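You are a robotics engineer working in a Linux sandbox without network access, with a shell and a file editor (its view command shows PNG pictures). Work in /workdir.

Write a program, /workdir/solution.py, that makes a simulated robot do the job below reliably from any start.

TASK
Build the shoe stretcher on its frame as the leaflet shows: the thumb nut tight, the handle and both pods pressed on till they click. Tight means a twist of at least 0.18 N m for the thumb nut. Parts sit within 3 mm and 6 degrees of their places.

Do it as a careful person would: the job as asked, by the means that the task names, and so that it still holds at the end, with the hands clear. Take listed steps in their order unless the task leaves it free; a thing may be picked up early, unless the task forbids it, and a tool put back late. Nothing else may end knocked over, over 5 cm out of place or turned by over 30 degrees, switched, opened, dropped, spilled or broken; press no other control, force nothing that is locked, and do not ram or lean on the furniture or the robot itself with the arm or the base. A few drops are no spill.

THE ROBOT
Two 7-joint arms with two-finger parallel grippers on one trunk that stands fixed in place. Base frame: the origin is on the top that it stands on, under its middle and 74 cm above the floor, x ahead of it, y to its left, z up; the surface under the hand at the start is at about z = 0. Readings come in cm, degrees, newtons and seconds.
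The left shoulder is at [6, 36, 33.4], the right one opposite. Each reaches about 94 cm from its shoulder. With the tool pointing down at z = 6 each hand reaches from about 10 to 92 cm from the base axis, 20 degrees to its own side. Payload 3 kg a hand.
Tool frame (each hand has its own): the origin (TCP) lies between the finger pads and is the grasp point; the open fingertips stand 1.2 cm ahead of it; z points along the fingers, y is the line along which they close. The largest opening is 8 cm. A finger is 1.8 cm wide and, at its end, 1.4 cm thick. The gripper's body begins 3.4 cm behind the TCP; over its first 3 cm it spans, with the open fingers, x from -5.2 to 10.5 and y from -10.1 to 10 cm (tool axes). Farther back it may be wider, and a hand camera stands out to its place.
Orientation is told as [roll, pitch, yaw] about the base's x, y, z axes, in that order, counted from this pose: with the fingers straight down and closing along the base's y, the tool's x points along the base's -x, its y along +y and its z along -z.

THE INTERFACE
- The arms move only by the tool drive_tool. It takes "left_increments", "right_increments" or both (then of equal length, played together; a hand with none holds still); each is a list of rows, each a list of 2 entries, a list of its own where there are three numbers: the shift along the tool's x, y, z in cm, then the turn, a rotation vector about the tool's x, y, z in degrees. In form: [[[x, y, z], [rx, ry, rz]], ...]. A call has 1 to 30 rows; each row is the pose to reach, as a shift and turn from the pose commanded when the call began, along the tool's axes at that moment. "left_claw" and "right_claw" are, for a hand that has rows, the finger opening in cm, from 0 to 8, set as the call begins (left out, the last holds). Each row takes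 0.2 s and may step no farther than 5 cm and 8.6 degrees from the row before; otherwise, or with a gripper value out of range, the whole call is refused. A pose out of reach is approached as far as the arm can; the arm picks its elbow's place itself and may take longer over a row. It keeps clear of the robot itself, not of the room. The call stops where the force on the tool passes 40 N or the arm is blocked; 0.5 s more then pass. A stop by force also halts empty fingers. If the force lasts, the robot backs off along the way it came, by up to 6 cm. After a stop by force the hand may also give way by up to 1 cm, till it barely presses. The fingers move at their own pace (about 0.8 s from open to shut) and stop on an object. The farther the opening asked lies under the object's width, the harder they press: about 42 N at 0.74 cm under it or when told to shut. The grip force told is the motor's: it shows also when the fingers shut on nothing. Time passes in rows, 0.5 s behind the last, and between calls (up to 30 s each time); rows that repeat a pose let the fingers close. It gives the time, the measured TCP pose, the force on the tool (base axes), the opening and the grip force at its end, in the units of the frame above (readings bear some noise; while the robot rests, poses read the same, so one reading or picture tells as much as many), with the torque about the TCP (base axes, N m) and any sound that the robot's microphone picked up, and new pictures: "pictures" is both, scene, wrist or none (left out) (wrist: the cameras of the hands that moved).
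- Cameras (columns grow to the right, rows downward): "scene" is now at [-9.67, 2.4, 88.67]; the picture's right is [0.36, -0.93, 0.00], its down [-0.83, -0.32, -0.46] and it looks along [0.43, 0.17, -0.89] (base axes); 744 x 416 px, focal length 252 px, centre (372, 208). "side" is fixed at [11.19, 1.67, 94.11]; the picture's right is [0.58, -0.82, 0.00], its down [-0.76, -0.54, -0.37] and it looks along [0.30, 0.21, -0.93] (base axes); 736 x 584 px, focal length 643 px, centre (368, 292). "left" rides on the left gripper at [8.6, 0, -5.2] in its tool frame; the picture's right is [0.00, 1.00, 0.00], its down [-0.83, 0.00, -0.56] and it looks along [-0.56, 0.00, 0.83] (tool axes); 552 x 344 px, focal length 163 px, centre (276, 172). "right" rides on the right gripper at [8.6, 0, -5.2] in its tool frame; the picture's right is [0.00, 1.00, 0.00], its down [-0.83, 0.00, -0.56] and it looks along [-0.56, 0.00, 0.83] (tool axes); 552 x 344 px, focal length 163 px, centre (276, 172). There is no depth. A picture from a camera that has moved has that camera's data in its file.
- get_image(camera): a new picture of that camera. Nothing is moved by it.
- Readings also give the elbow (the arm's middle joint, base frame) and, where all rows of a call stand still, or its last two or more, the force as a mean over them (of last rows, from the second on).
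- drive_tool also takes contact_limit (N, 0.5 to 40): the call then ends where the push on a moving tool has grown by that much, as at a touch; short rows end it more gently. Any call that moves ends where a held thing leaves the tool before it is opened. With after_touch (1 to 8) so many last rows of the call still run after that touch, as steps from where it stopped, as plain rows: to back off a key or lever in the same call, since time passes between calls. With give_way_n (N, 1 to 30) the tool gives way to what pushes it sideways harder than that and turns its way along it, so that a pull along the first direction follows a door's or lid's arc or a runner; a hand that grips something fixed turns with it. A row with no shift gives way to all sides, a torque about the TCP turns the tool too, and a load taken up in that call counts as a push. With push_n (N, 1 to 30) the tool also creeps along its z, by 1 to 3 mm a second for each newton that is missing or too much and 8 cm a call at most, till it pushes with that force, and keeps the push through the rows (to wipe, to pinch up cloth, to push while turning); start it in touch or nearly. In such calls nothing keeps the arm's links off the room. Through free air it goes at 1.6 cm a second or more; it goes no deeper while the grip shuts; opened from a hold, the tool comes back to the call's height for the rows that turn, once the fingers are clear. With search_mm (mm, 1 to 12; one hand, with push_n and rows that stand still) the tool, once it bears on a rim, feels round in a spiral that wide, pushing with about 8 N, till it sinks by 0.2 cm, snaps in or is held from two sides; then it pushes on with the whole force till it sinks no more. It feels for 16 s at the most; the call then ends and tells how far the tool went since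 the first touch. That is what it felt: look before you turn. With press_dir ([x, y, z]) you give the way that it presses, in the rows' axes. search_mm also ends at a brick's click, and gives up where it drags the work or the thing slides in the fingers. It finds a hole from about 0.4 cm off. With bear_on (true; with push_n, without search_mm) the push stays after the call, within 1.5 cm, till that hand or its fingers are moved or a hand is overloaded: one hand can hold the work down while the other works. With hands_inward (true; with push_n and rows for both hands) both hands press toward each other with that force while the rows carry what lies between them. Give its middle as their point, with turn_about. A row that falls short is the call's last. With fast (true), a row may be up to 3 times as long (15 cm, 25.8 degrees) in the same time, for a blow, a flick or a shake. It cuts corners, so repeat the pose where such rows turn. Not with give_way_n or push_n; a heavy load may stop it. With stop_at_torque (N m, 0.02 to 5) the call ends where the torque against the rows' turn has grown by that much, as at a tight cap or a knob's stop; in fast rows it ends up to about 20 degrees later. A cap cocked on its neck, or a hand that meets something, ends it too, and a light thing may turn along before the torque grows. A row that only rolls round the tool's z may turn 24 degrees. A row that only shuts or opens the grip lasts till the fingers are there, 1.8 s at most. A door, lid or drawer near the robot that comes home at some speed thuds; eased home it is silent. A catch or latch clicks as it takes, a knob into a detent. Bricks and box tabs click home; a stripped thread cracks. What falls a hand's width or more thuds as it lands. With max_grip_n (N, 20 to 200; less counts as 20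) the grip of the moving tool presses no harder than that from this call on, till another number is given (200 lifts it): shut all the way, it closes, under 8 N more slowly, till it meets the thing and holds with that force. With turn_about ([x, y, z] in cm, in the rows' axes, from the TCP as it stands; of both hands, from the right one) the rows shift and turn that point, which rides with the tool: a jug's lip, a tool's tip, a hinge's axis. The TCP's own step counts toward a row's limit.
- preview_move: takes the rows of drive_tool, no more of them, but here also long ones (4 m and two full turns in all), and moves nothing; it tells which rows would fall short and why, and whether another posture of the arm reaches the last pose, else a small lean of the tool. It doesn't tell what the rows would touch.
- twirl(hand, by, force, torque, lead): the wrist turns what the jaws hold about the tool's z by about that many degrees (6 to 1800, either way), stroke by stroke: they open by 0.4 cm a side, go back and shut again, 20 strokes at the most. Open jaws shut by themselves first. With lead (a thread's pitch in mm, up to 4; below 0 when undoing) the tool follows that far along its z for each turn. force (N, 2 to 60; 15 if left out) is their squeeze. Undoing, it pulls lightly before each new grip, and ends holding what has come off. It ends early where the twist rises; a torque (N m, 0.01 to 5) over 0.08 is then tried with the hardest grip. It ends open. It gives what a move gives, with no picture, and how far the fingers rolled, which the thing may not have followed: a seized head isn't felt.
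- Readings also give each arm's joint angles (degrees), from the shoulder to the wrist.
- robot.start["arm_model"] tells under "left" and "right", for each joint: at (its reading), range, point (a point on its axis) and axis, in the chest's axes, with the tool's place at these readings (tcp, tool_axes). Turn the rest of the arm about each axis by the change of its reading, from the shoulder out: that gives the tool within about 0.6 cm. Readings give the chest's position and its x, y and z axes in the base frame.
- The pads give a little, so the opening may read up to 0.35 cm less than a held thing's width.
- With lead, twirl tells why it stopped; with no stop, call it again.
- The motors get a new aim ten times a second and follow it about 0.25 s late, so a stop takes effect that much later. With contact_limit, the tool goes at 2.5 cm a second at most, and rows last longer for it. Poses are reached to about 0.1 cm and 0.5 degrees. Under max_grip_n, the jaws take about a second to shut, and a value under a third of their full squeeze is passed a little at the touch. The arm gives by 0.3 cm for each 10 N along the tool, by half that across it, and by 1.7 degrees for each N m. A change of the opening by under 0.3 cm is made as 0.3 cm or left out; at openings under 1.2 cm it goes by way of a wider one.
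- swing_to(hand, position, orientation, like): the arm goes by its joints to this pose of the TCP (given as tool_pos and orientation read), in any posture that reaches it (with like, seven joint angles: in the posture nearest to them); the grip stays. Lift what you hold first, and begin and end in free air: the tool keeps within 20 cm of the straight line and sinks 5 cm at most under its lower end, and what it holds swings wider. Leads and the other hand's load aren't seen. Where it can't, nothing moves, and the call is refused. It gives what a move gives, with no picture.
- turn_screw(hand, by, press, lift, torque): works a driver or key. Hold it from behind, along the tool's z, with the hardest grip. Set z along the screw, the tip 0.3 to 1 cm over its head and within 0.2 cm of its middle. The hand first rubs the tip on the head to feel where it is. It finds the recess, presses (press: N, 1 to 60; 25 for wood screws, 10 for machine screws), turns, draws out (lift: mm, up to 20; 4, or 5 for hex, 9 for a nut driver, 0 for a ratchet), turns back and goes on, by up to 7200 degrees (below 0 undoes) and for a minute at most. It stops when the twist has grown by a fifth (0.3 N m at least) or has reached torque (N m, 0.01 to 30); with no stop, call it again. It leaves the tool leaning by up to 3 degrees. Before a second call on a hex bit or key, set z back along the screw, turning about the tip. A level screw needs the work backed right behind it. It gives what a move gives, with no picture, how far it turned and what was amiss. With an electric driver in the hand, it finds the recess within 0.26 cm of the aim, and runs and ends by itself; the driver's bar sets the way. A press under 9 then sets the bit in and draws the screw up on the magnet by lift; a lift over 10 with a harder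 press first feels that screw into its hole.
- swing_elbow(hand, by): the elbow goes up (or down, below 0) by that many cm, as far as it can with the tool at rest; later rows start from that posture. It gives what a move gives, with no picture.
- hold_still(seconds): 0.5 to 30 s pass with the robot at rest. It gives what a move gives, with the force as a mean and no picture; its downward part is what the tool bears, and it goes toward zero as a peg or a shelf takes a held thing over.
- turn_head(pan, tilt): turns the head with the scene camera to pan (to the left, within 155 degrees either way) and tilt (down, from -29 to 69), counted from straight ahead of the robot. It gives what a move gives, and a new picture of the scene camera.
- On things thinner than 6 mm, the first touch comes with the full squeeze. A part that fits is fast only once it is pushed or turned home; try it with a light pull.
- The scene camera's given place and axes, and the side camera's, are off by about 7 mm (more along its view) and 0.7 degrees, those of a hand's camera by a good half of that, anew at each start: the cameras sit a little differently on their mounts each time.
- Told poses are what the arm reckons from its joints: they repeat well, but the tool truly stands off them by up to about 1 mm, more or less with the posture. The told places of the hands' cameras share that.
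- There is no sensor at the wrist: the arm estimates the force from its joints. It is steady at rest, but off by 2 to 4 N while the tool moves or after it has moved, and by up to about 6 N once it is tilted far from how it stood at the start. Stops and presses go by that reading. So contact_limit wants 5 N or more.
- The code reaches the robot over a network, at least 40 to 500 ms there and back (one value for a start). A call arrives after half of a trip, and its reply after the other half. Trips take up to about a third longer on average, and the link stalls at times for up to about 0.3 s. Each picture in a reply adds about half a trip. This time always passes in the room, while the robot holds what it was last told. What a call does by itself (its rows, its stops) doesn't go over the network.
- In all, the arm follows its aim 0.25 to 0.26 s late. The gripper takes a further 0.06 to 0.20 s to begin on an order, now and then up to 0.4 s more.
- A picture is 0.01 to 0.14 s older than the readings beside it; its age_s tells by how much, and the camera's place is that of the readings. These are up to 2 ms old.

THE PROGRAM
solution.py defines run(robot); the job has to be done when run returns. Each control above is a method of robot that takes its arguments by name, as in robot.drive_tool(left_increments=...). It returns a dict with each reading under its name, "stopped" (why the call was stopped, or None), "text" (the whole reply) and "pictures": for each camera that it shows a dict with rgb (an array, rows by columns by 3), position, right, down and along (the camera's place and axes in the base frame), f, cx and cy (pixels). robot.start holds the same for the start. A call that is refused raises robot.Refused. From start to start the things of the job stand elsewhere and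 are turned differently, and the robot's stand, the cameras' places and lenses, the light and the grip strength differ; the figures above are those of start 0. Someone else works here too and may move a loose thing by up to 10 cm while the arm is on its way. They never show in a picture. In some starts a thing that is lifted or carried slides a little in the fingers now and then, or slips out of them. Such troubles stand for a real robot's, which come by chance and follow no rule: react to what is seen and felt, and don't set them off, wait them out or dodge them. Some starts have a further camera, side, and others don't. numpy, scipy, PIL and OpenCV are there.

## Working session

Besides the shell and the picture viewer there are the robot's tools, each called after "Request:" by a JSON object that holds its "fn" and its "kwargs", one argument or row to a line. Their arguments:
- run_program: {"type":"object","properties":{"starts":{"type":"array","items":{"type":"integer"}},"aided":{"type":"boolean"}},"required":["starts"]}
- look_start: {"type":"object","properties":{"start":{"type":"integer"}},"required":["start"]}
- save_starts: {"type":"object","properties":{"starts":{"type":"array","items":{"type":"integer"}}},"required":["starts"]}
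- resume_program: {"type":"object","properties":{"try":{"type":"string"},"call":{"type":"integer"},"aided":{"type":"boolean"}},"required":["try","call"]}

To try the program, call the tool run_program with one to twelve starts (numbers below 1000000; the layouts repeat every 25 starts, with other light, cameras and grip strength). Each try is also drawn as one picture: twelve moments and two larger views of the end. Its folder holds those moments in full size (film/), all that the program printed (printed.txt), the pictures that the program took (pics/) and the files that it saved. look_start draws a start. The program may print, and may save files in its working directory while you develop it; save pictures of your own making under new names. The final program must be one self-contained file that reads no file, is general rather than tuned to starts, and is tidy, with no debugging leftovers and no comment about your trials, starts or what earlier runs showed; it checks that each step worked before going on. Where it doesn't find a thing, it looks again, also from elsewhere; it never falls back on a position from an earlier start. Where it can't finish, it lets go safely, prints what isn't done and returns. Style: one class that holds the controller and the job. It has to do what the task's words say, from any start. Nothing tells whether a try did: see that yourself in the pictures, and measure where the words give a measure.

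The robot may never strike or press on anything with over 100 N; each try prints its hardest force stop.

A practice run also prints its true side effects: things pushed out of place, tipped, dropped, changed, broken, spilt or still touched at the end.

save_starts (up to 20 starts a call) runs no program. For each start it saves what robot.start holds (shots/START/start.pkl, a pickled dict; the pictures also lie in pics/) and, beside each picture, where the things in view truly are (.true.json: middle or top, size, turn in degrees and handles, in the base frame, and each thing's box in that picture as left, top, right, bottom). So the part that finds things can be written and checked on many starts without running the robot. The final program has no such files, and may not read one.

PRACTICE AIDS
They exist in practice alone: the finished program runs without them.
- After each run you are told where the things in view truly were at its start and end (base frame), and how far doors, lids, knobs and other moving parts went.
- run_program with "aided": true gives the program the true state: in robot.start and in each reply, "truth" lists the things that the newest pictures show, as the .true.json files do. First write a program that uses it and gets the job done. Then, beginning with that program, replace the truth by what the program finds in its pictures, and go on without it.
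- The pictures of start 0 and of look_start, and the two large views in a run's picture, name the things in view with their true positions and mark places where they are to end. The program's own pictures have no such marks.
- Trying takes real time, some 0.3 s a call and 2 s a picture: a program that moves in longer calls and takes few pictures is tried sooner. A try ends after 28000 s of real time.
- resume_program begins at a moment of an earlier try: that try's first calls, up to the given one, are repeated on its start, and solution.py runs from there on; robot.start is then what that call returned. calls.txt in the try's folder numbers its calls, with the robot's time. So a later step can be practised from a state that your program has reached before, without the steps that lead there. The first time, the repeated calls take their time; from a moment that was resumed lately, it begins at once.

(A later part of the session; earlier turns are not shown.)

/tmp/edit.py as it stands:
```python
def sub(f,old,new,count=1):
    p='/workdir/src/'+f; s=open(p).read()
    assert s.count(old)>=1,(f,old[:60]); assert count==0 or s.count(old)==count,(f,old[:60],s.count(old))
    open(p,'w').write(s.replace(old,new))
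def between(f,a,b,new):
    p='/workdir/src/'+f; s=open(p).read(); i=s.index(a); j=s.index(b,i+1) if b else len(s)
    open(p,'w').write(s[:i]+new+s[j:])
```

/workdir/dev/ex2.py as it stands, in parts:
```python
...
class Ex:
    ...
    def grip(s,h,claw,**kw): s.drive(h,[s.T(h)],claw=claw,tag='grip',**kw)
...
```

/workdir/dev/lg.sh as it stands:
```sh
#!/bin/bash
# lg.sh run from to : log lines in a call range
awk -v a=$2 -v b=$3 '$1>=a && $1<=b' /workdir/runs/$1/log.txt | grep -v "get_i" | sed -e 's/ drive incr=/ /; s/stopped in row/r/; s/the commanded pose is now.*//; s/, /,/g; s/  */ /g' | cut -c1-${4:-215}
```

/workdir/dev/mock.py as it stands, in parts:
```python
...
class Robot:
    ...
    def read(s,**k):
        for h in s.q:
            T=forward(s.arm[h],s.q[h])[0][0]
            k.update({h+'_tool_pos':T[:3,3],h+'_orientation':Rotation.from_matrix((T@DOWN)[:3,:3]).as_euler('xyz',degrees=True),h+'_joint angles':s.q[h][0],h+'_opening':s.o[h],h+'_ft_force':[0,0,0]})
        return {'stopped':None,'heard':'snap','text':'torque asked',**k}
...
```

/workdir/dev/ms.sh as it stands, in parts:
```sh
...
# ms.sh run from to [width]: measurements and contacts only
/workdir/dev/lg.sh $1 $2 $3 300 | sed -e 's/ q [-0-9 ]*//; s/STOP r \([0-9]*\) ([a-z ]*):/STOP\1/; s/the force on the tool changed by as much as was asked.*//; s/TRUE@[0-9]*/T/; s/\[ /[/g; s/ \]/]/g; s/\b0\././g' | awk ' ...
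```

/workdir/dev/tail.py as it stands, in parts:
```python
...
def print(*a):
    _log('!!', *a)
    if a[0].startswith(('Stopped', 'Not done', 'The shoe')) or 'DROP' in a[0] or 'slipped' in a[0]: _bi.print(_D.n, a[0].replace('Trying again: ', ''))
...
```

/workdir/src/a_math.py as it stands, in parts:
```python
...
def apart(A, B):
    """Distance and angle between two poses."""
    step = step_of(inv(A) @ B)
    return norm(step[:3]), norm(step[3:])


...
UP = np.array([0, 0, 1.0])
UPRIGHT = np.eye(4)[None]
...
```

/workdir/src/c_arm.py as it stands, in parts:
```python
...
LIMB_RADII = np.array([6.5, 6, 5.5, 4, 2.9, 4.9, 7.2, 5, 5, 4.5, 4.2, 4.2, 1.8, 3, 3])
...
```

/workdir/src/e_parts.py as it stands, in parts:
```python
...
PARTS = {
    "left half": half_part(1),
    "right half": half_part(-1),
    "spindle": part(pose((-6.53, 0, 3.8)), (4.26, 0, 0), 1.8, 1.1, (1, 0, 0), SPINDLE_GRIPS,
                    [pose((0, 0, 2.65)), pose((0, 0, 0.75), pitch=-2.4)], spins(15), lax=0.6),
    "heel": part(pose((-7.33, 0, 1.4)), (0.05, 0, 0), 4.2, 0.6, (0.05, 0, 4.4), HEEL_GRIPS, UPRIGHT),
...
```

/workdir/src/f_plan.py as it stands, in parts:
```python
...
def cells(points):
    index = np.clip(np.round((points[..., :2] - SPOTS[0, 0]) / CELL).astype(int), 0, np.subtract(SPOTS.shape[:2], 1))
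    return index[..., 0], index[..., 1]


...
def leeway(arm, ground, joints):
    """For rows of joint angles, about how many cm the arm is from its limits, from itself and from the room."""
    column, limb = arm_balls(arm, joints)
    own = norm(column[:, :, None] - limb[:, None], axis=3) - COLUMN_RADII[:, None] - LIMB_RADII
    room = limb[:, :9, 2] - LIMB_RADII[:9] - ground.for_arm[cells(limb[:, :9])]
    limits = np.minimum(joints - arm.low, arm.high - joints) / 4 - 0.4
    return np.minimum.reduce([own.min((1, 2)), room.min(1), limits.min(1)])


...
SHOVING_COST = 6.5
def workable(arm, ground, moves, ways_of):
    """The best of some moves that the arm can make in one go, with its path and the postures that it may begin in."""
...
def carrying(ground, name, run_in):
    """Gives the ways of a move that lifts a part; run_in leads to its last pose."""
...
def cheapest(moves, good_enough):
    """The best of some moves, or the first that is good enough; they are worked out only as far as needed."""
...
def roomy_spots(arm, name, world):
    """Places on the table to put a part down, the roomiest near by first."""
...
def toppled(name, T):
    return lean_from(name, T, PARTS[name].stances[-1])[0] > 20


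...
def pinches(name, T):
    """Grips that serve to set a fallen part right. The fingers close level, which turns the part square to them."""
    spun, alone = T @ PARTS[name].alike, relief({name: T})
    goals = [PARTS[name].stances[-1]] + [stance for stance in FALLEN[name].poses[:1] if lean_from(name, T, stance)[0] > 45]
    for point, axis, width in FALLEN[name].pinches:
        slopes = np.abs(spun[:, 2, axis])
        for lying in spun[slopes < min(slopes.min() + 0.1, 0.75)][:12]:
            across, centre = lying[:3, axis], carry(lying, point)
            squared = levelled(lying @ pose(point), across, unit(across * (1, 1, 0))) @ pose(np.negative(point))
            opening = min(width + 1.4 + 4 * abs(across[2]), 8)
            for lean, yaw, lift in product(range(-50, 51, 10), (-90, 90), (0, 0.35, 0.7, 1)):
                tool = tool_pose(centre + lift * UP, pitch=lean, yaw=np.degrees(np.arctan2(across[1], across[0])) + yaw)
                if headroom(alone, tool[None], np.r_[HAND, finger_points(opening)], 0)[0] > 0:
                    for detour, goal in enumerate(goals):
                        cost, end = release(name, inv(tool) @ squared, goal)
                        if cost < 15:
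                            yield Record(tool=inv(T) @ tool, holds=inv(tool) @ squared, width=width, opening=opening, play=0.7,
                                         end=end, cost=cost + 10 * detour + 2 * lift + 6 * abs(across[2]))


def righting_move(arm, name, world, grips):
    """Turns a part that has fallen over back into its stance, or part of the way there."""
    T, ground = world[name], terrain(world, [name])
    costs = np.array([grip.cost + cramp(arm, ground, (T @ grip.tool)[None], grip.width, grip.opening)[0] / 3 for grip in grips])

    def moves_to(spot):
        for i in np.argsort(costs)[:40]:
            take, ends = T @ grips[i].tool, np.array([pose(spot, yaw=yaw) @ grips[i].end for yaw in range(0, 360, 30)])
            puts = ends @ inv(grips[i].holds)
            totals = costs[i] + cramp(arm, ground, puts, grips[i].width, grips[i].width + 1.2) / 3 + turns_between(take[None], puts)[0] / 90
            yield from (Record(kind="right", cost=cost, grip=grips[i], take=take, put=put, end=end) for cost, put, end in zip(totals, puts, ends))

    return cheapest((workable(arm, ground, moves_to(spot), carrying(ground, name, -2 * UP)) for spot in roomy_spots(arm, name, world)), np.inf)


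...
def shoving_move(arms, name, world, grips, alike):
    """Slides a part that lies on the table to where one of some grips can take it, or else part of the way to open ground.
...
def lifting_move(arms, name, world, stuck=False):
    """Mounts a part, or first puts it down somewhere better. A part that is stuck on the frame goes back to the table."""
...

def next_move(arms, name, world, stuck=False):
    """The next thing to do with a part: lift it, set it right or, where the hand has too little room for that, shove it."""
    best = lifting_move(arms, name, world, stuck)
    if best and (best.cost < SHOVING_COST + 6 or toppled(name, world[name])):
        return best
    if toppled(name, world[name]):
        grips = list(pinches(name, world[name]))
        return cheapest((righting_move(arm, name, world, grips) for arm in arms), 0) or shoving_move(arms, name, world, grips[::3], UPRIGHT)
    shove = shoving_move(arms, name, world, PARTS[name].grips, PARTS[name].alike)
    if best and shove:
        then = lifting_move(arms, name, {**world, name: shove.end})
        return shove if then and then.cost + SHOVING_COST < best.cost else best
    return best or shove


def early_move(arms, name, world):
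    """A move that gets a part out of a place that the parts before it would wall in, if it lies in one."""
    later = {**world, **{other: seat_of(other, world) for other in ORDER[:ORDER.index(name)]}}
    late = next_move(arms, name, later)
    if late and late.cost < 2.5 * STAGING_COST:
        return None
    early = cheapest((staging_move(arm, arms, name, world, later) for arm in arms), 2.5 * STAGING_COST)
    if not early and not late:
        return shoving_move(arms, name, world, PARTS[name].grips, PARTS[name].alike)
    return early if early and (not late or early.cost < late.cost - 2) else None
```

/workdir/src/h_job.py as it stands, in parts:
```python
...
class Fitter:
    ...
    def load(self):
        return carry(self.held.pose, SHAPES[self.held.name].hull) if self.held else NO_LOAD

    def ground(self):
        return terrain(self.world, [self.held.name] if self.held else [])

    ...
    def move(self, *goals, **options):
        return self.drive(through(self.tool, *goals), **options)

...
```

```bash
cd /workdir; cat src/c_arm.py; sed -n 1,101p src/a_math.py
```

```text
# ---------------------------------------------------------------- arm kinematics

COLUMN_RADII = np.array([9.6, 9.6, 6.7, 5.3, 8.1, 8.3, 12, 12, 9, 14])
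LIMB_RADII = np.array([6.5, 6, 5.5, 4, 2.9, 4.9, 7.2, 5, 5, 4.5, 4.2, 4.2, 1.8, 3, 3])


def arm_of(start, hand):
    """An arm's joints in the base frame, and the mount of its camera."""
    model, chest = start["arm_model"][hand], start["chest position"]
    tool = pose(np.add(model["tcp"], chest))
    tool[:3, :3] = Rotation.from_matrix(np.transpose(model["tool_axes"])).as_matrix()
    axis, point = unit(np.array(model["axis"], float)), np.add(model["point"], chest)
    cross = np.cross(np.eye(3), axis[:, None])
    low, high = np.transpose(model["range"])
    mount = inv(tool_pose(start[f"{hand}_tool_pos"], *start[f"{hand}_orientation"])) @ camera_pose(start["pictures"][hand])
    return Record(hand=hand, at=np.array(model["at"]), low=low, high=high, axis=axis, cross=cross, square=cross @ cross,
                  point=point, base=point[0, :2], side=-np.sign(axis[0, 2]), tool=tool, mount=mount, mishaps=[])


def forward(arm, joints):
    """Tool poses, joint points and joint axes for rows of joint angles."""
    angle = np.radians(joints - arm.at)[..., None, None]
    turns = np.eye(3) + np.sin(angle) * arm.cross + (1 - np.cos(angle)) * arm.square
    R, t = np.tile(np.eye(3), (len(joints), 1, 1)), np.zeros((len(joints), 3))
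    points, axes = [], []
    for i in range(7):
        points.append(R @ arm.point[i] + t)
        axes.append(R @ arm.axis[i])
        R = R @ turns[:, i]
        t = points[-1] - R @ arm.point[i]
    tool = np.tile(np.eye(4), (len(joints), 1, 1))
    tool[:, :3, :3], tool[:, :3, 3] = R @ arm.tool[:3, :3], R @ arm.tool[:3, 3] + t
    return tool, np.stack(points, 1), np.stack(axes, 1)


def inverse(arm, goal, joints, rounds):
    """Moves rows of joint angles by least steps toward a tool pose; tells which of them got there."""
    low, high = arm.low + 1.5, arm.high - 1.5
    for remaining in range(rounds, -1, -1):
        tool, points, axes = forward(arm, joints)
        turn = Rotation.from_matrix(goal[:3, :3] @ tool[:, :3, :3].transpose(0, 2, 1)).as_rotvec()
        error = np.c_[goal[:3, 3] - tool[:, :3, 3], 20 * turn]
        there = norm(error, axis=1) < 0.15
        if there.all() or not remaining:
            return joints, there
        J = np.concatenate([np.cross(axes, tool[:, None, :3, 3] - points), 20 * axes], 2)
        J = J * np.where((joints <= low) | (joints >= high), 0.2, 1)[..., None]
        move = np.degrees(J @ np.linalg.solve(J.transpose(0, 2, 1) @ J + np.eye(6), error[..., None]))[..., 0]
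        move *= np.minimum(1, 30 / (np.abs(move).max(1, keepdims=True) + 1e-9))
        joints = np.clip(joints + move, low, high)


def arm_balls(arm, joints):
    """Centres of the balls that fill both arms' columns (COLUMN_RADII) and this arm from the elbow on (LIMB_RADII)."""
    tool, point, axis = forward(arm, joints)
    shoulder, wrist = point[:, 1], point[:, 5]
    column = [shoulder - (0, 0, h) for h in (27, 21, 15, 9)] + [shoulder + s * axis[:, 1] for s in (-6, 6)]
    column += [shoulder * (1, -1, 1) - (0, 0, h) for h in (27, 21, 15, 0)]
    limb = [point[:, 3]] + [wrist + back * arm.side * axis[:, 4] - aside * axis[:, 5]
                            for back, aside in ((28, 0), (22, 0), (15, 5), (8, 6.6), (0, 7), (0, 0))]
    hand = [(0, 0, -24), (0, 0, -19), (0, 0, -14), (0, -7, -6.5), (0, 7, -6.5), (8, 0, -6), (0, -3.5, -1), (0, 3.5, -1)]
    return np.stack(column, 1), np.concatenate([np.stack(limb, 1), carry(tool, hand)], 1)


def postures(arm, tool):
    """Different sets of joint angles that reach a tool pose."""
    x, y, _ = tool[:3, 3] - arm.point[0]
    bearing = arm.side * np.degrees(np.arctan2(y, x))
    wrists = ((0, 60), (-70, 25), (70, 25))
    seeds = [(swing - bearing, 15, -swing, 130, *wrist, roll) for swing, wrist, roll in product(range(-70, 71, 35), wrists, (-160, -45, 70))]
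    joints, there = inverse(arm, tool, np.clip(seeds, arm.low, arm.high), 14)
    return joints[there & ((np.abs(joints[:, 4]) < 100) | (joints[:, 5] > 15))]
"""Builds the shoe stretcher on its frame with two arms and their hand cameras.

Lengths are in cm, angles in degrees. A pose is a 4 x 4 matrix. Every part is a small mesh; it is
found and measured by matching the edges of that mesh with the pictures.
"""
from collections import Counter
from contextlib import suppress
from itertools import islice, product
from types import SimpleNamespace as Record

import cv2
import numpy as np
from numpy.linalg import inv, norm
from scipy.spatial.transform import Rotation


# ---------------------------------------------------------------- poses

def unit(v):
    return v / (norm(v, axis=-1, keepdims=True) + 1e-12)


def pose(shift=(0, 0, 0), roll=0, pitch=0, yaw=0):
    T = np.eye(4)
    T[:3, :3] = Rotation.from_euler("xyz", [roll, pitch, yaw], degrees=True).as_matrix()
    T[:3, 3] = shift
    return T


def nudge(step):
    """The pose of a shift and a rotation vector."""
    T = np.eye(4)
    T[:3, :3] = Rotation.from_rotvec(step[3:], degrees=True).as_matrix()
    T[:3, 3] = step[:3]
    return T


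def step_of(T):
    return np.r_[T[:3, 3], Rotation.from_matrix(T[:3, :3]).as_rotvec(degrees=True)]


def apart(A, B):
    """Distance and angle between two poses."""
    step = step_of(inv(A) @ B)
    return norm(step[:3]), norm(step[3:])


def turns_between(As, Bs):
    """The angles between all poses of one row and all of another."""
    return np.degrees(np.arccos(np.clip((np.einsum("aij,bij->ab", As[:, :3, :3], Bs[:, :3, :3]) - 1) / 2, -1, 1)))


def carry(T, points):
    """Points moved by a pose, or by each of a row of poses."""
    shift = T[:3, 3] if T.ndim == 2 else T[:, None, :3, 3]
    return np.asarray(points, float) @ T[..., :3, :3].swapaxes(-1, -2) + shift


def shifted(T, shift):
    """Poses shifted in the base frame; a row of shifts makes a row of poses."""
    T = T + np.zeros(np.shape(shift)[:-1] + (1, 1))
    T[..., :3, 3] += shift
    return T


def raised(T, height):
    return shifted(T, (0, 0, height))


def at_height(T, z):
    return raised(T, z - T[2, 3])


def heading(T):
    return np.degrees(np.arctan2(T[1, 0], T[0, 0]))


def levelled(T, before, after):
    """T turned by the least angle that takes one direction of the base frame to another."""
    axis = np.cross(before, after)
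    turned = nudge(np.r_[0, 0, 0, unit(axis) * np.degrees(np.arctan2(norm(axis), before @ after))]) @ T
    turned[:3, 3] = T[:3, 3]
    return turned


def line(A, B, cm, degrees):
    """Poses from A (left out) to B in even steps no longer than those given."""
    step = step_of(inv(A) @ B)
    count = int(np.ceil(max(norm(step[:3]) / cm, norm(step[3:]) / degrees, 1e-3)))
    return [A @ nudge(step * (i + 1) / count) for i in range(count)]


UP = np.array([0, 0, 1.0])
UPRIGHT = np.eye(4)[None]
DOWN = np.diag([-1.0, 1, -1, 1])
FLIP = np.diag([-1.0, -1, 1, 1])


def tool_pose(position, roll=0, pitch=0, yaw=0):
    return pose(position, roll, pitch, yaw) @ DOWN
```

```bash
cd /workdir; grep -E "^19[2-4] " runs/033_start205/log.txt | cut -c100-700; python - <<'E'
import pickle
t=dict(pickle.load(open('runs/033_start205/texts.pkl','rb')))
print(t[193][:1500])
t=dict(pickle.load(open('runs/033_start210/texts.pkl','rb')))
print(t[438][:1200])
E
```

```text
q 58 28 -36 156 88 96 -4  
o 3.5 q 59 27 -36 157 88 95 -3 STOP stopped in row 7 (right hand): the arm was blocked (hand on something outside); the comman {'the right wrist leant on something, up to 42 N': '', 'hardest press of base, trunk or arm so far': '42 N'}
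] o 4.71 q 59 27 -36 157 88 95 -3  {'hardest press of base, trunk or arm so far': '42 N'}
clock: 424.4
left_tool_pos: [26.33, 69.9, 36.24]
left_orientation: [0.3, -0.1, -0.7]
left_ft_force: [0.0, -0.4, -1.3]
left_moment: [0.17, -0.19, 0.0]
left_opening: 8.01
left_grip_force: 0.1
left_joint angles: [-25.5, -33.0, -29.6, 142.1, -17.0, 67.9, -45.2]
left_elbow: [-5.8, 34.9, 63.79]
right_tool_pos: [24.01, -9.78, 9.29]
right_orientation: [20.7, 79.1, -41.0]
right_ft_force: [0.3, -2.0, -3.5]
right_moment: [0.17, 0.1, -0.25]
right_opening: 3.5
right_grip_force: 37.4
right_joint angles: [59.2, 27.0, -36.1, 157.1, 88.4, 95.3, -3.8]
right_elbow: [20.49, -21.11, 58.5]
right joints allow a turn about the tool's z of: [120.0, -200.0]
the right wrist leant on something, up to 42 N
chest position: [-0.0, 0.01, 33.4]
chest axes: [[1.0, 0.0, 0.0], [0.0, 1.0, 0.0], [0.0, 0.0, 1.0]]
head pan, tilt: [6.3, 65.1]
hardest press of base, trunk or arm so far: 42 N
stops so far: 1
stopped in row 7 (right hand): the arm was blocked (hand on something outside); the commanded pose is now the measured one
clock: 1076.3
left_tool_pos: [34.35, 31.45, 1.55]
left_orientation: [0.0, 35.0, 85.5]
left_ft_force: [0.9, 1.0, 2.0]
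left_moment: [-0.05, 0.13, 0.29]
left_opening: 3.02
left_grip_force: 0.1
left_joint angles: [119.8, -28.1, -127.3, 162.8, 55.8, 14.4, 20.5]
left_elbow: [21.31, 49.49, 58.93]
right_tool_pos: [40.51, -53.6, 36.25]
right_orientation: [0.3, -0.8, -1.1]
right_ft_force: [-2.0, -0.9, -1.0]
right_moment: [0.06, -0.04, -0.1]
right_opening: 8.0
right_grip_force: 0.0
right_joint angles: [-41.8, -30.9, 12.9, 143.9, 7.9, 66.0, -32.7]
right_elbow: [0.29, -28.39, 64.63]
left joints allow a turn about the tool's z of: [320.0, -110.0]
chest position: [-0.01, -0.0, 33.42]
chest axes: [[1.0, 0.0, 0.0], [0.0, 1.0, 0.0], [0.0, 0.0, 1.0]]
head pan, tilt: [16.2, 61.8]
stops so far: 1, the hardest at 40 N
stopped in row 13 (left hand): the force on the tool passed its limit at 40 N (the readings are from after the stop); the commanded pose is now the measured one
```

```bash
cd /workdir; for r in "66 86" "153 179" "289 305"; do dev/lg.sh 033_start205 $r 200 | grep -E "MEAS|claw=0.0|cont=" | sed -e 's/ q [-0-9 ]*//; s/{.hardest.*//'; done; sed -n '/def half/,/^def [a-gi-z]/p' src/b_shapes.py | head -40; cat dev/t_right.py | head -30
```

```text
 73 182 . R 13 cont=10 > [46.2,-5.54,1.99] [0.3,-20.0,92.0] F [0.5,-1.5,-0.4] o 6.6
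 74 184 . R 1 claw=0.0 > [46.23,-5.55,2.0] [0.7,-20.0,91.9] F [0.4,-0.4,-1.5] o 2.62
 78 189 MEAS left half s0.30 slid [ -0.05 0.29 0.08 35.14 -2.04 -12.78] miss [15.84 16.21 -3.21] [ 68.5 -69.8 68.5] fr [-0. 0. 0.] c [24.48 -9.24 9.02] TRUE@78 [24.2,-9.0,8.1] 49.0 101
 80 191 . R 8 cont=8 > [23.82,-8.46,11.11] [-2.1,76.9,87.3] F [-1.0,-0.7,3.6] o 2.6STOP r 2 (right hand): the force on the tool changed by as much as was asked; the 
164 362 . R 13 cont=10 > [30.11,-10.86,1.78] [0.1,29.6,-67.8] F [0.8,-1.7,-0.7] o 6.6
165 364 . R 1 claw=0.0 > [30.16,-10.87,1.79] [0.4,29.5,-67.6] F [1.1,-2.0,-1.0] o 2.66
171 378 MEAS left half s0.44 slid [ 0.04 -0.07 -0.08 -30.3 4.64 -19.86] miss [15.23 14.5 -3.51] [ 51.3 -95.7 86.1] fr [-0. -0. -0.] c [24.58 -8.83 9.12] TRUE@171 [24.6,-8.9,8.6] 15.0 98
173 380 . R 7 cont=8 > [23.95,-8.68,10.59] [8.1,-68.6,-127.0] F [0.6,-1.1,2.4] o 2.66STOP r 3 (right hand): the force on the tool changed by as much as was asked; the 
292 673 . R 13 cont=10 > [17.92,8.05,1.59] [-0.3,-20.2,58.9] F [-0.2,-1.2,0.8] o 7.11
293 674 . R 1 claw=0.0 > [17.89,8.06,1.5] [-0.3,-20.1,58.9] F [-0.3,-0.9,0.6] o 2.68STOP r 1 (right hand): the held thing left the tool; 
297 679 MEAS right half s0.12 slid [ -0.09 0.01 -0.13 -34.77 1.5 11.77] miss [12.35 9.56 -3.15] [ 82. 47. -47.3] fr [ 0. -0. 0.] c [20.32 -1.23 8.96] TRUE@297 [20.5,-0.7,7.5] 115.0 100
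299 682 . R 9 cont=8 > [20.91,-1.53,9.58] [-5.2,74.1,55.1] F [0.6,-1.6,3.9] o 2.55STOP r 2 (right hand): the force on the tool changed by as much as was asked; the 
exec(open('/workdir/dev/t_plan.py').read().split("if __name__")[0])
for n in eval(sys.argv[1]):
  for i,F in enumerate(FALLEN[n].poses):
    W=layout(2)
    for o in ORDER[:ORDER.index(n)]: W[o]=seat_of(o,W)
    W[n]=pose((40,-14,0),yaw=-70+40*i)@F; t=time.time()
    m=next_move(arms,n,W)
    if m:
        E=m.end
        print(n,i,m.kind,m.arm.hand,'%.1f'%m.cost,m.take[:3,3],ori(m.take),'>',m.put[:3,3],ori(m.put),'up',E[2,:3],'low %.1f'%carry(E,SHAPES[n].hull)[:,2].min(),'cz %.1f'%carry(E,SHAPES[n].centre)[2],'%.0fs'%(time.time()-t),flush=True)
    else: print(n,i,None,'%.0fs'%(time.time()-t))
```

```bash
cd /workdir; ls runs/033_start200 runs/033_start200/film | head -40
```

```text
runs/033_start200:
calls.txt
film
film.png
log.txt
looks.pkl
pics
printed.txt
solution.py
texts.pkl

runs/033_start200/film:
00_0s.png
01_26s.png
02_55s.png
03_123s.png
04_159s.png
05_198s.png
06_258s.png
07_322s.png
08_402s.png
09_704s.png
10_898s.png
11_1109s.png
```

```bash
cd /workdir; cp -r src /tmp/src_ctx9; cat /tmp/edit.py; cat > /tmp/e1.py <<'E'
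exec(open('/tmp/edit.py').read())
sub('f_plan', "room = limb[:, :9, 2] - LIMB_RADII[:9] - ground.for_arm[cells(limb[:, :9])]", "room = limb[:, :9, 2] - LIMB_RADII[:9] - ground.for_arm[cells(limb[:, :9])] - 1.5")
sub('f_plan', "end=end, cost=cost + 10 * detour", "end=end, detour=detour, cost=cost + 10 * detour")
sub('f_plan', '''def righting_move(arm, name, world, grips):
    """Turns a part that has fallen over back into its stance, or part of the way there."""''', '''def righting_move(arm, arms, name, world, grips):
    """Turns a part that has fallen over back into its stance, or into a pose from which it can be got up."""''')
sub('f_plan', '''    return cheapest((workable(arm, ground, moves_to(spot), carrying(ground, name, -2 * UP)) for spot in roomy_spots(arm, name, world)), np.inf)
''', '''    for moves in map(list, map(moves_to, roomy_spots(arm, name, world))):
        while move := workable(arm, ground, moves, carrying(ground, name, -2 * UP)):
            if not move.grip.detour or raising_move(arms, name, {**world, name: move.end}):
                return move
            moves = [other for other in moves if apart(other.end, move.end)[1] > 50]
    return None
''')
between('f_plan', 'def next_move(', 'def early_move(', '''def raising_move(arms, name, world):
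    """Gets a fallen part up: by one of its usual grips if the hand can lie that low, else by setting it right."""
    grips = list(pinches(name, world[name]))
    return lifting_move(arms, name, world) or cheapest((righting_move(arm, arms, name, world, grips) for arm in arms), 0)


def next_move(arms, name, world, stuck=False):
    """The next thing to do with a part: lift it, get it up or, where the hand has too little room for that, shove it."""
    if toppled(name, world[name]):
        return raising_move(arms, name, world) or shoving_move(arms, name, world, list(pinches(name, world[name]))[::3], UPRIGHT)
    best = lifting_move(arms, name, world, stuck)
    if best and best.cost < SHOVING_COST + 6:
        return best
    shove = shoving_move(arms, name, world, PARTS[name].grips, PARTS[name].alike)
    if best and shove:
        then = lifting_move(arms, name, {**world, name: shove.end})
        return shove if then and then.cost + SHOVING_COST < best.cost else best
    return best or shove


''')
E
python /tmp/e1.py; sed -n '/^def next_move/,/^def early/p' src/f_plan.py | tail -8
```

```text
def sub(f,old,new,count=1):
    p='/workdir/src/'+f; s=open(p).read()
    assert s.count(old)>=1,(f,old[:60]); assert count==0 or s.count(old)==count,(f,old[:60],s.count(old))
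    open(p,'w').write(s.replace(old,new))
def between(f,a,b,new):
    p='/workdir/src/'+f; s=open(p).read(); i=s.index(a); j=s.index(b,i+1) if b else len(s)
    open(p,'w').write(s[:i]+new+s[j:])
    shove = shoving_move(arms, name, world, PARTS[name].grips, PARTS[name].alike)
    if best and shove:
        then = lifting_move(arms, name, {**world, name: shove.end})
        return shove if then and then.cost + SHOVING_COST < best.cost else best
    return best or shove


def early_move(arms, name, world):Traceback (most recent call last):
  File "/tmp/e1.py", line 2, in <module>
    sub('f_plan', "room = limb[:, :9, 2] - LIMB_RADII[:9] - ground.for_arm[cells(limb[:, :9])]", "room = limb[:, :9, 2] - LIMB_RADII[:9] - ground.for_arm[cells(limb[:, :9])] - 1.5")
    ~~~^^^^^^^^^^^^^^^^^^^^^^^^^^^^^^^^^^^^^^^^^^^^^^^^^^^^^^^^^^^^^^^^^^^^^^^^^^^^^^^^^^^^^^^^^^^^^^^^^^^^^^^^^^^^^^^^^^^^^^^^^^^^^^^^^^^^^^^^^^^^^^^^^^^^^^^^^^^^^^^^^^^^^^^^^^^^^^
  File "<string>", line 2, in sub
FileNotFoundError: [Errno 2] No such file or directory: '/workdir/src/f_plan'
```

```bash
cd /workdir; sed -i "s/'f_plan'/'f_plan.py'/g" /tmp/e1.py; python /tmp/e1.py; ./mk.sh dev; export OMP_NUM_THREADS=1; sed -n 1,25p dev/t_plan.py; timeout 500 python dev/t_right.py '["right half","heel","nut"]'
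```

```text
2028 solution.py
exec(open('/workdir/dev/lib.py').read())
from layouts import A
S=pickle.load(open('/workdir/shots/0/start.pkl','rb')); arms=[arm_of(S,h) for h in ('left','right')]
def layout(s):
    W={TN[k]:true_pose(TN[k],t) for k,t in A[s].items() if k in TN}
    if 'frame' not in W: W['frame']=pose((36.5,(lambda y:y if y>0 else y+55)(A[s]['leaflet']['centre'][1]-2.2),0),yaw=-90)
    W['rest']=at_height(W['spindle'],0); W['board']=at_height(W['yoke'],0); W['wheel']=W['board']@pose((-6.4,0,3.4))
    return W
def desc(m): return '%.1f'%m.cost+(' [%s > %s n%d]'%(ori(m.take),ori(m.put),len(m.path)) if V else '')
def ori(T): return ','.join('%d'%round(x) for x in Rotation.from_matrix((T@DOWN)[:3,:3]).as_euler('xyz',degrees=True))
if __name__=='__main__':
  V=len(sys.argv)>2
  for s in eval(sys.argv[1]):
    W=layout(s); o=[]; t=time.time()
    for n in ('heel','nut','white pod','blue pod'):
        m=early_move(arms,n,W)
        if m: W[n]=m.end; o.append(n[:2]+' EARLY '+desc(m))
    for n in PARTS:
        m=next_move(arms,n,W)
        if m and not m.mounting: W[n]=m.end; o.append(n[:2]+' ST '+desc(m)); m=next_move(arms,n,W)
        else: o.append(n[:2]+' '+(desc(m) if m else 'XXX'))
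        W[n]=seat_of(n,W)
    print(s,'|'.join(o),'%.0fs'%(time.time()-t),flush=True)
right half 0 mount right 3.3 [ 37.66 -12.84   9.79] 0,75,110 > [34.28  0.64  6.19] 0,-15,90 up [0. 0. 1.] low 4.3 cz 6.5 1s
right half 1 right right 12.6 [ 43.12 -14.19   1.6 ] 0,20,-30 > [17.2  -7.3   9.79] 0,-70,-90 up [ 1. -0.  0.] low 0.0 cz 7.0 5s
right half 2 right left 16.7 [ 42.5  -13.68   1.53] 0,30,5 > [17.46 -7.91  9.79] 0,-69,120 up [1. 0. 0.] low -0.0 cz 7.0 7s
heel 0 right right 17.3 [ 40.75 -16.07   2.85] 0,40,-70 > [ 40.82 -12.21   2.98] 0,-35,-150 up [-0.26  0.    0.97] low 0.1 cz 3.0 5s
heel 1 right right 17.1 [ 39.09 -16.     2.56] 0,-20,60 > [ 40.38 -11.75   2.86] 0,60,-90 up [0.   0.26 0.97] low 0.0 cz 2.9 3s
heel 2 right left 16.3 [ 39.83 -11.8    3.56] 0,50,100 > [ 44.14 -10.08   2.98] 0,-35,-120 up [ 0.   -0.17  0.98] low 0.2 cz 2.9 3s
heel 3 right left 23.7 [ 40.64 -13.23   2.55] 0,-20,50 > [ 43.25 -10.71   2.45] 0,55,150 up [-0.97  0.   -0.26] low 0.0 cz 3.2 6s
nut 0 right left 12.4 [ 39.93 -13.81   2.26] 0,40,110 > [ 40.82 -12.75   1.52] 0,-25,180 up [-0.91 -0.   -0.42] low 0.0 cz 0.9 2s
nut 1 stage left 7.3 [ 39.46 -13.69   1.7 ] 0,29,150 > [ 40.   -12.75   1.59] 0,-15,160 up [-1.  0.  0.] low -0.0 cz 0.7 3s
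nut 2 right right 20.6 [ 40.  -14.    1.5] 0,50,130 > [ 40.77 -12.75   1.6 ] 0,-25,180 up [ 0.26 -0.   -0.97] low 0.0 cz 1.4 14s
```

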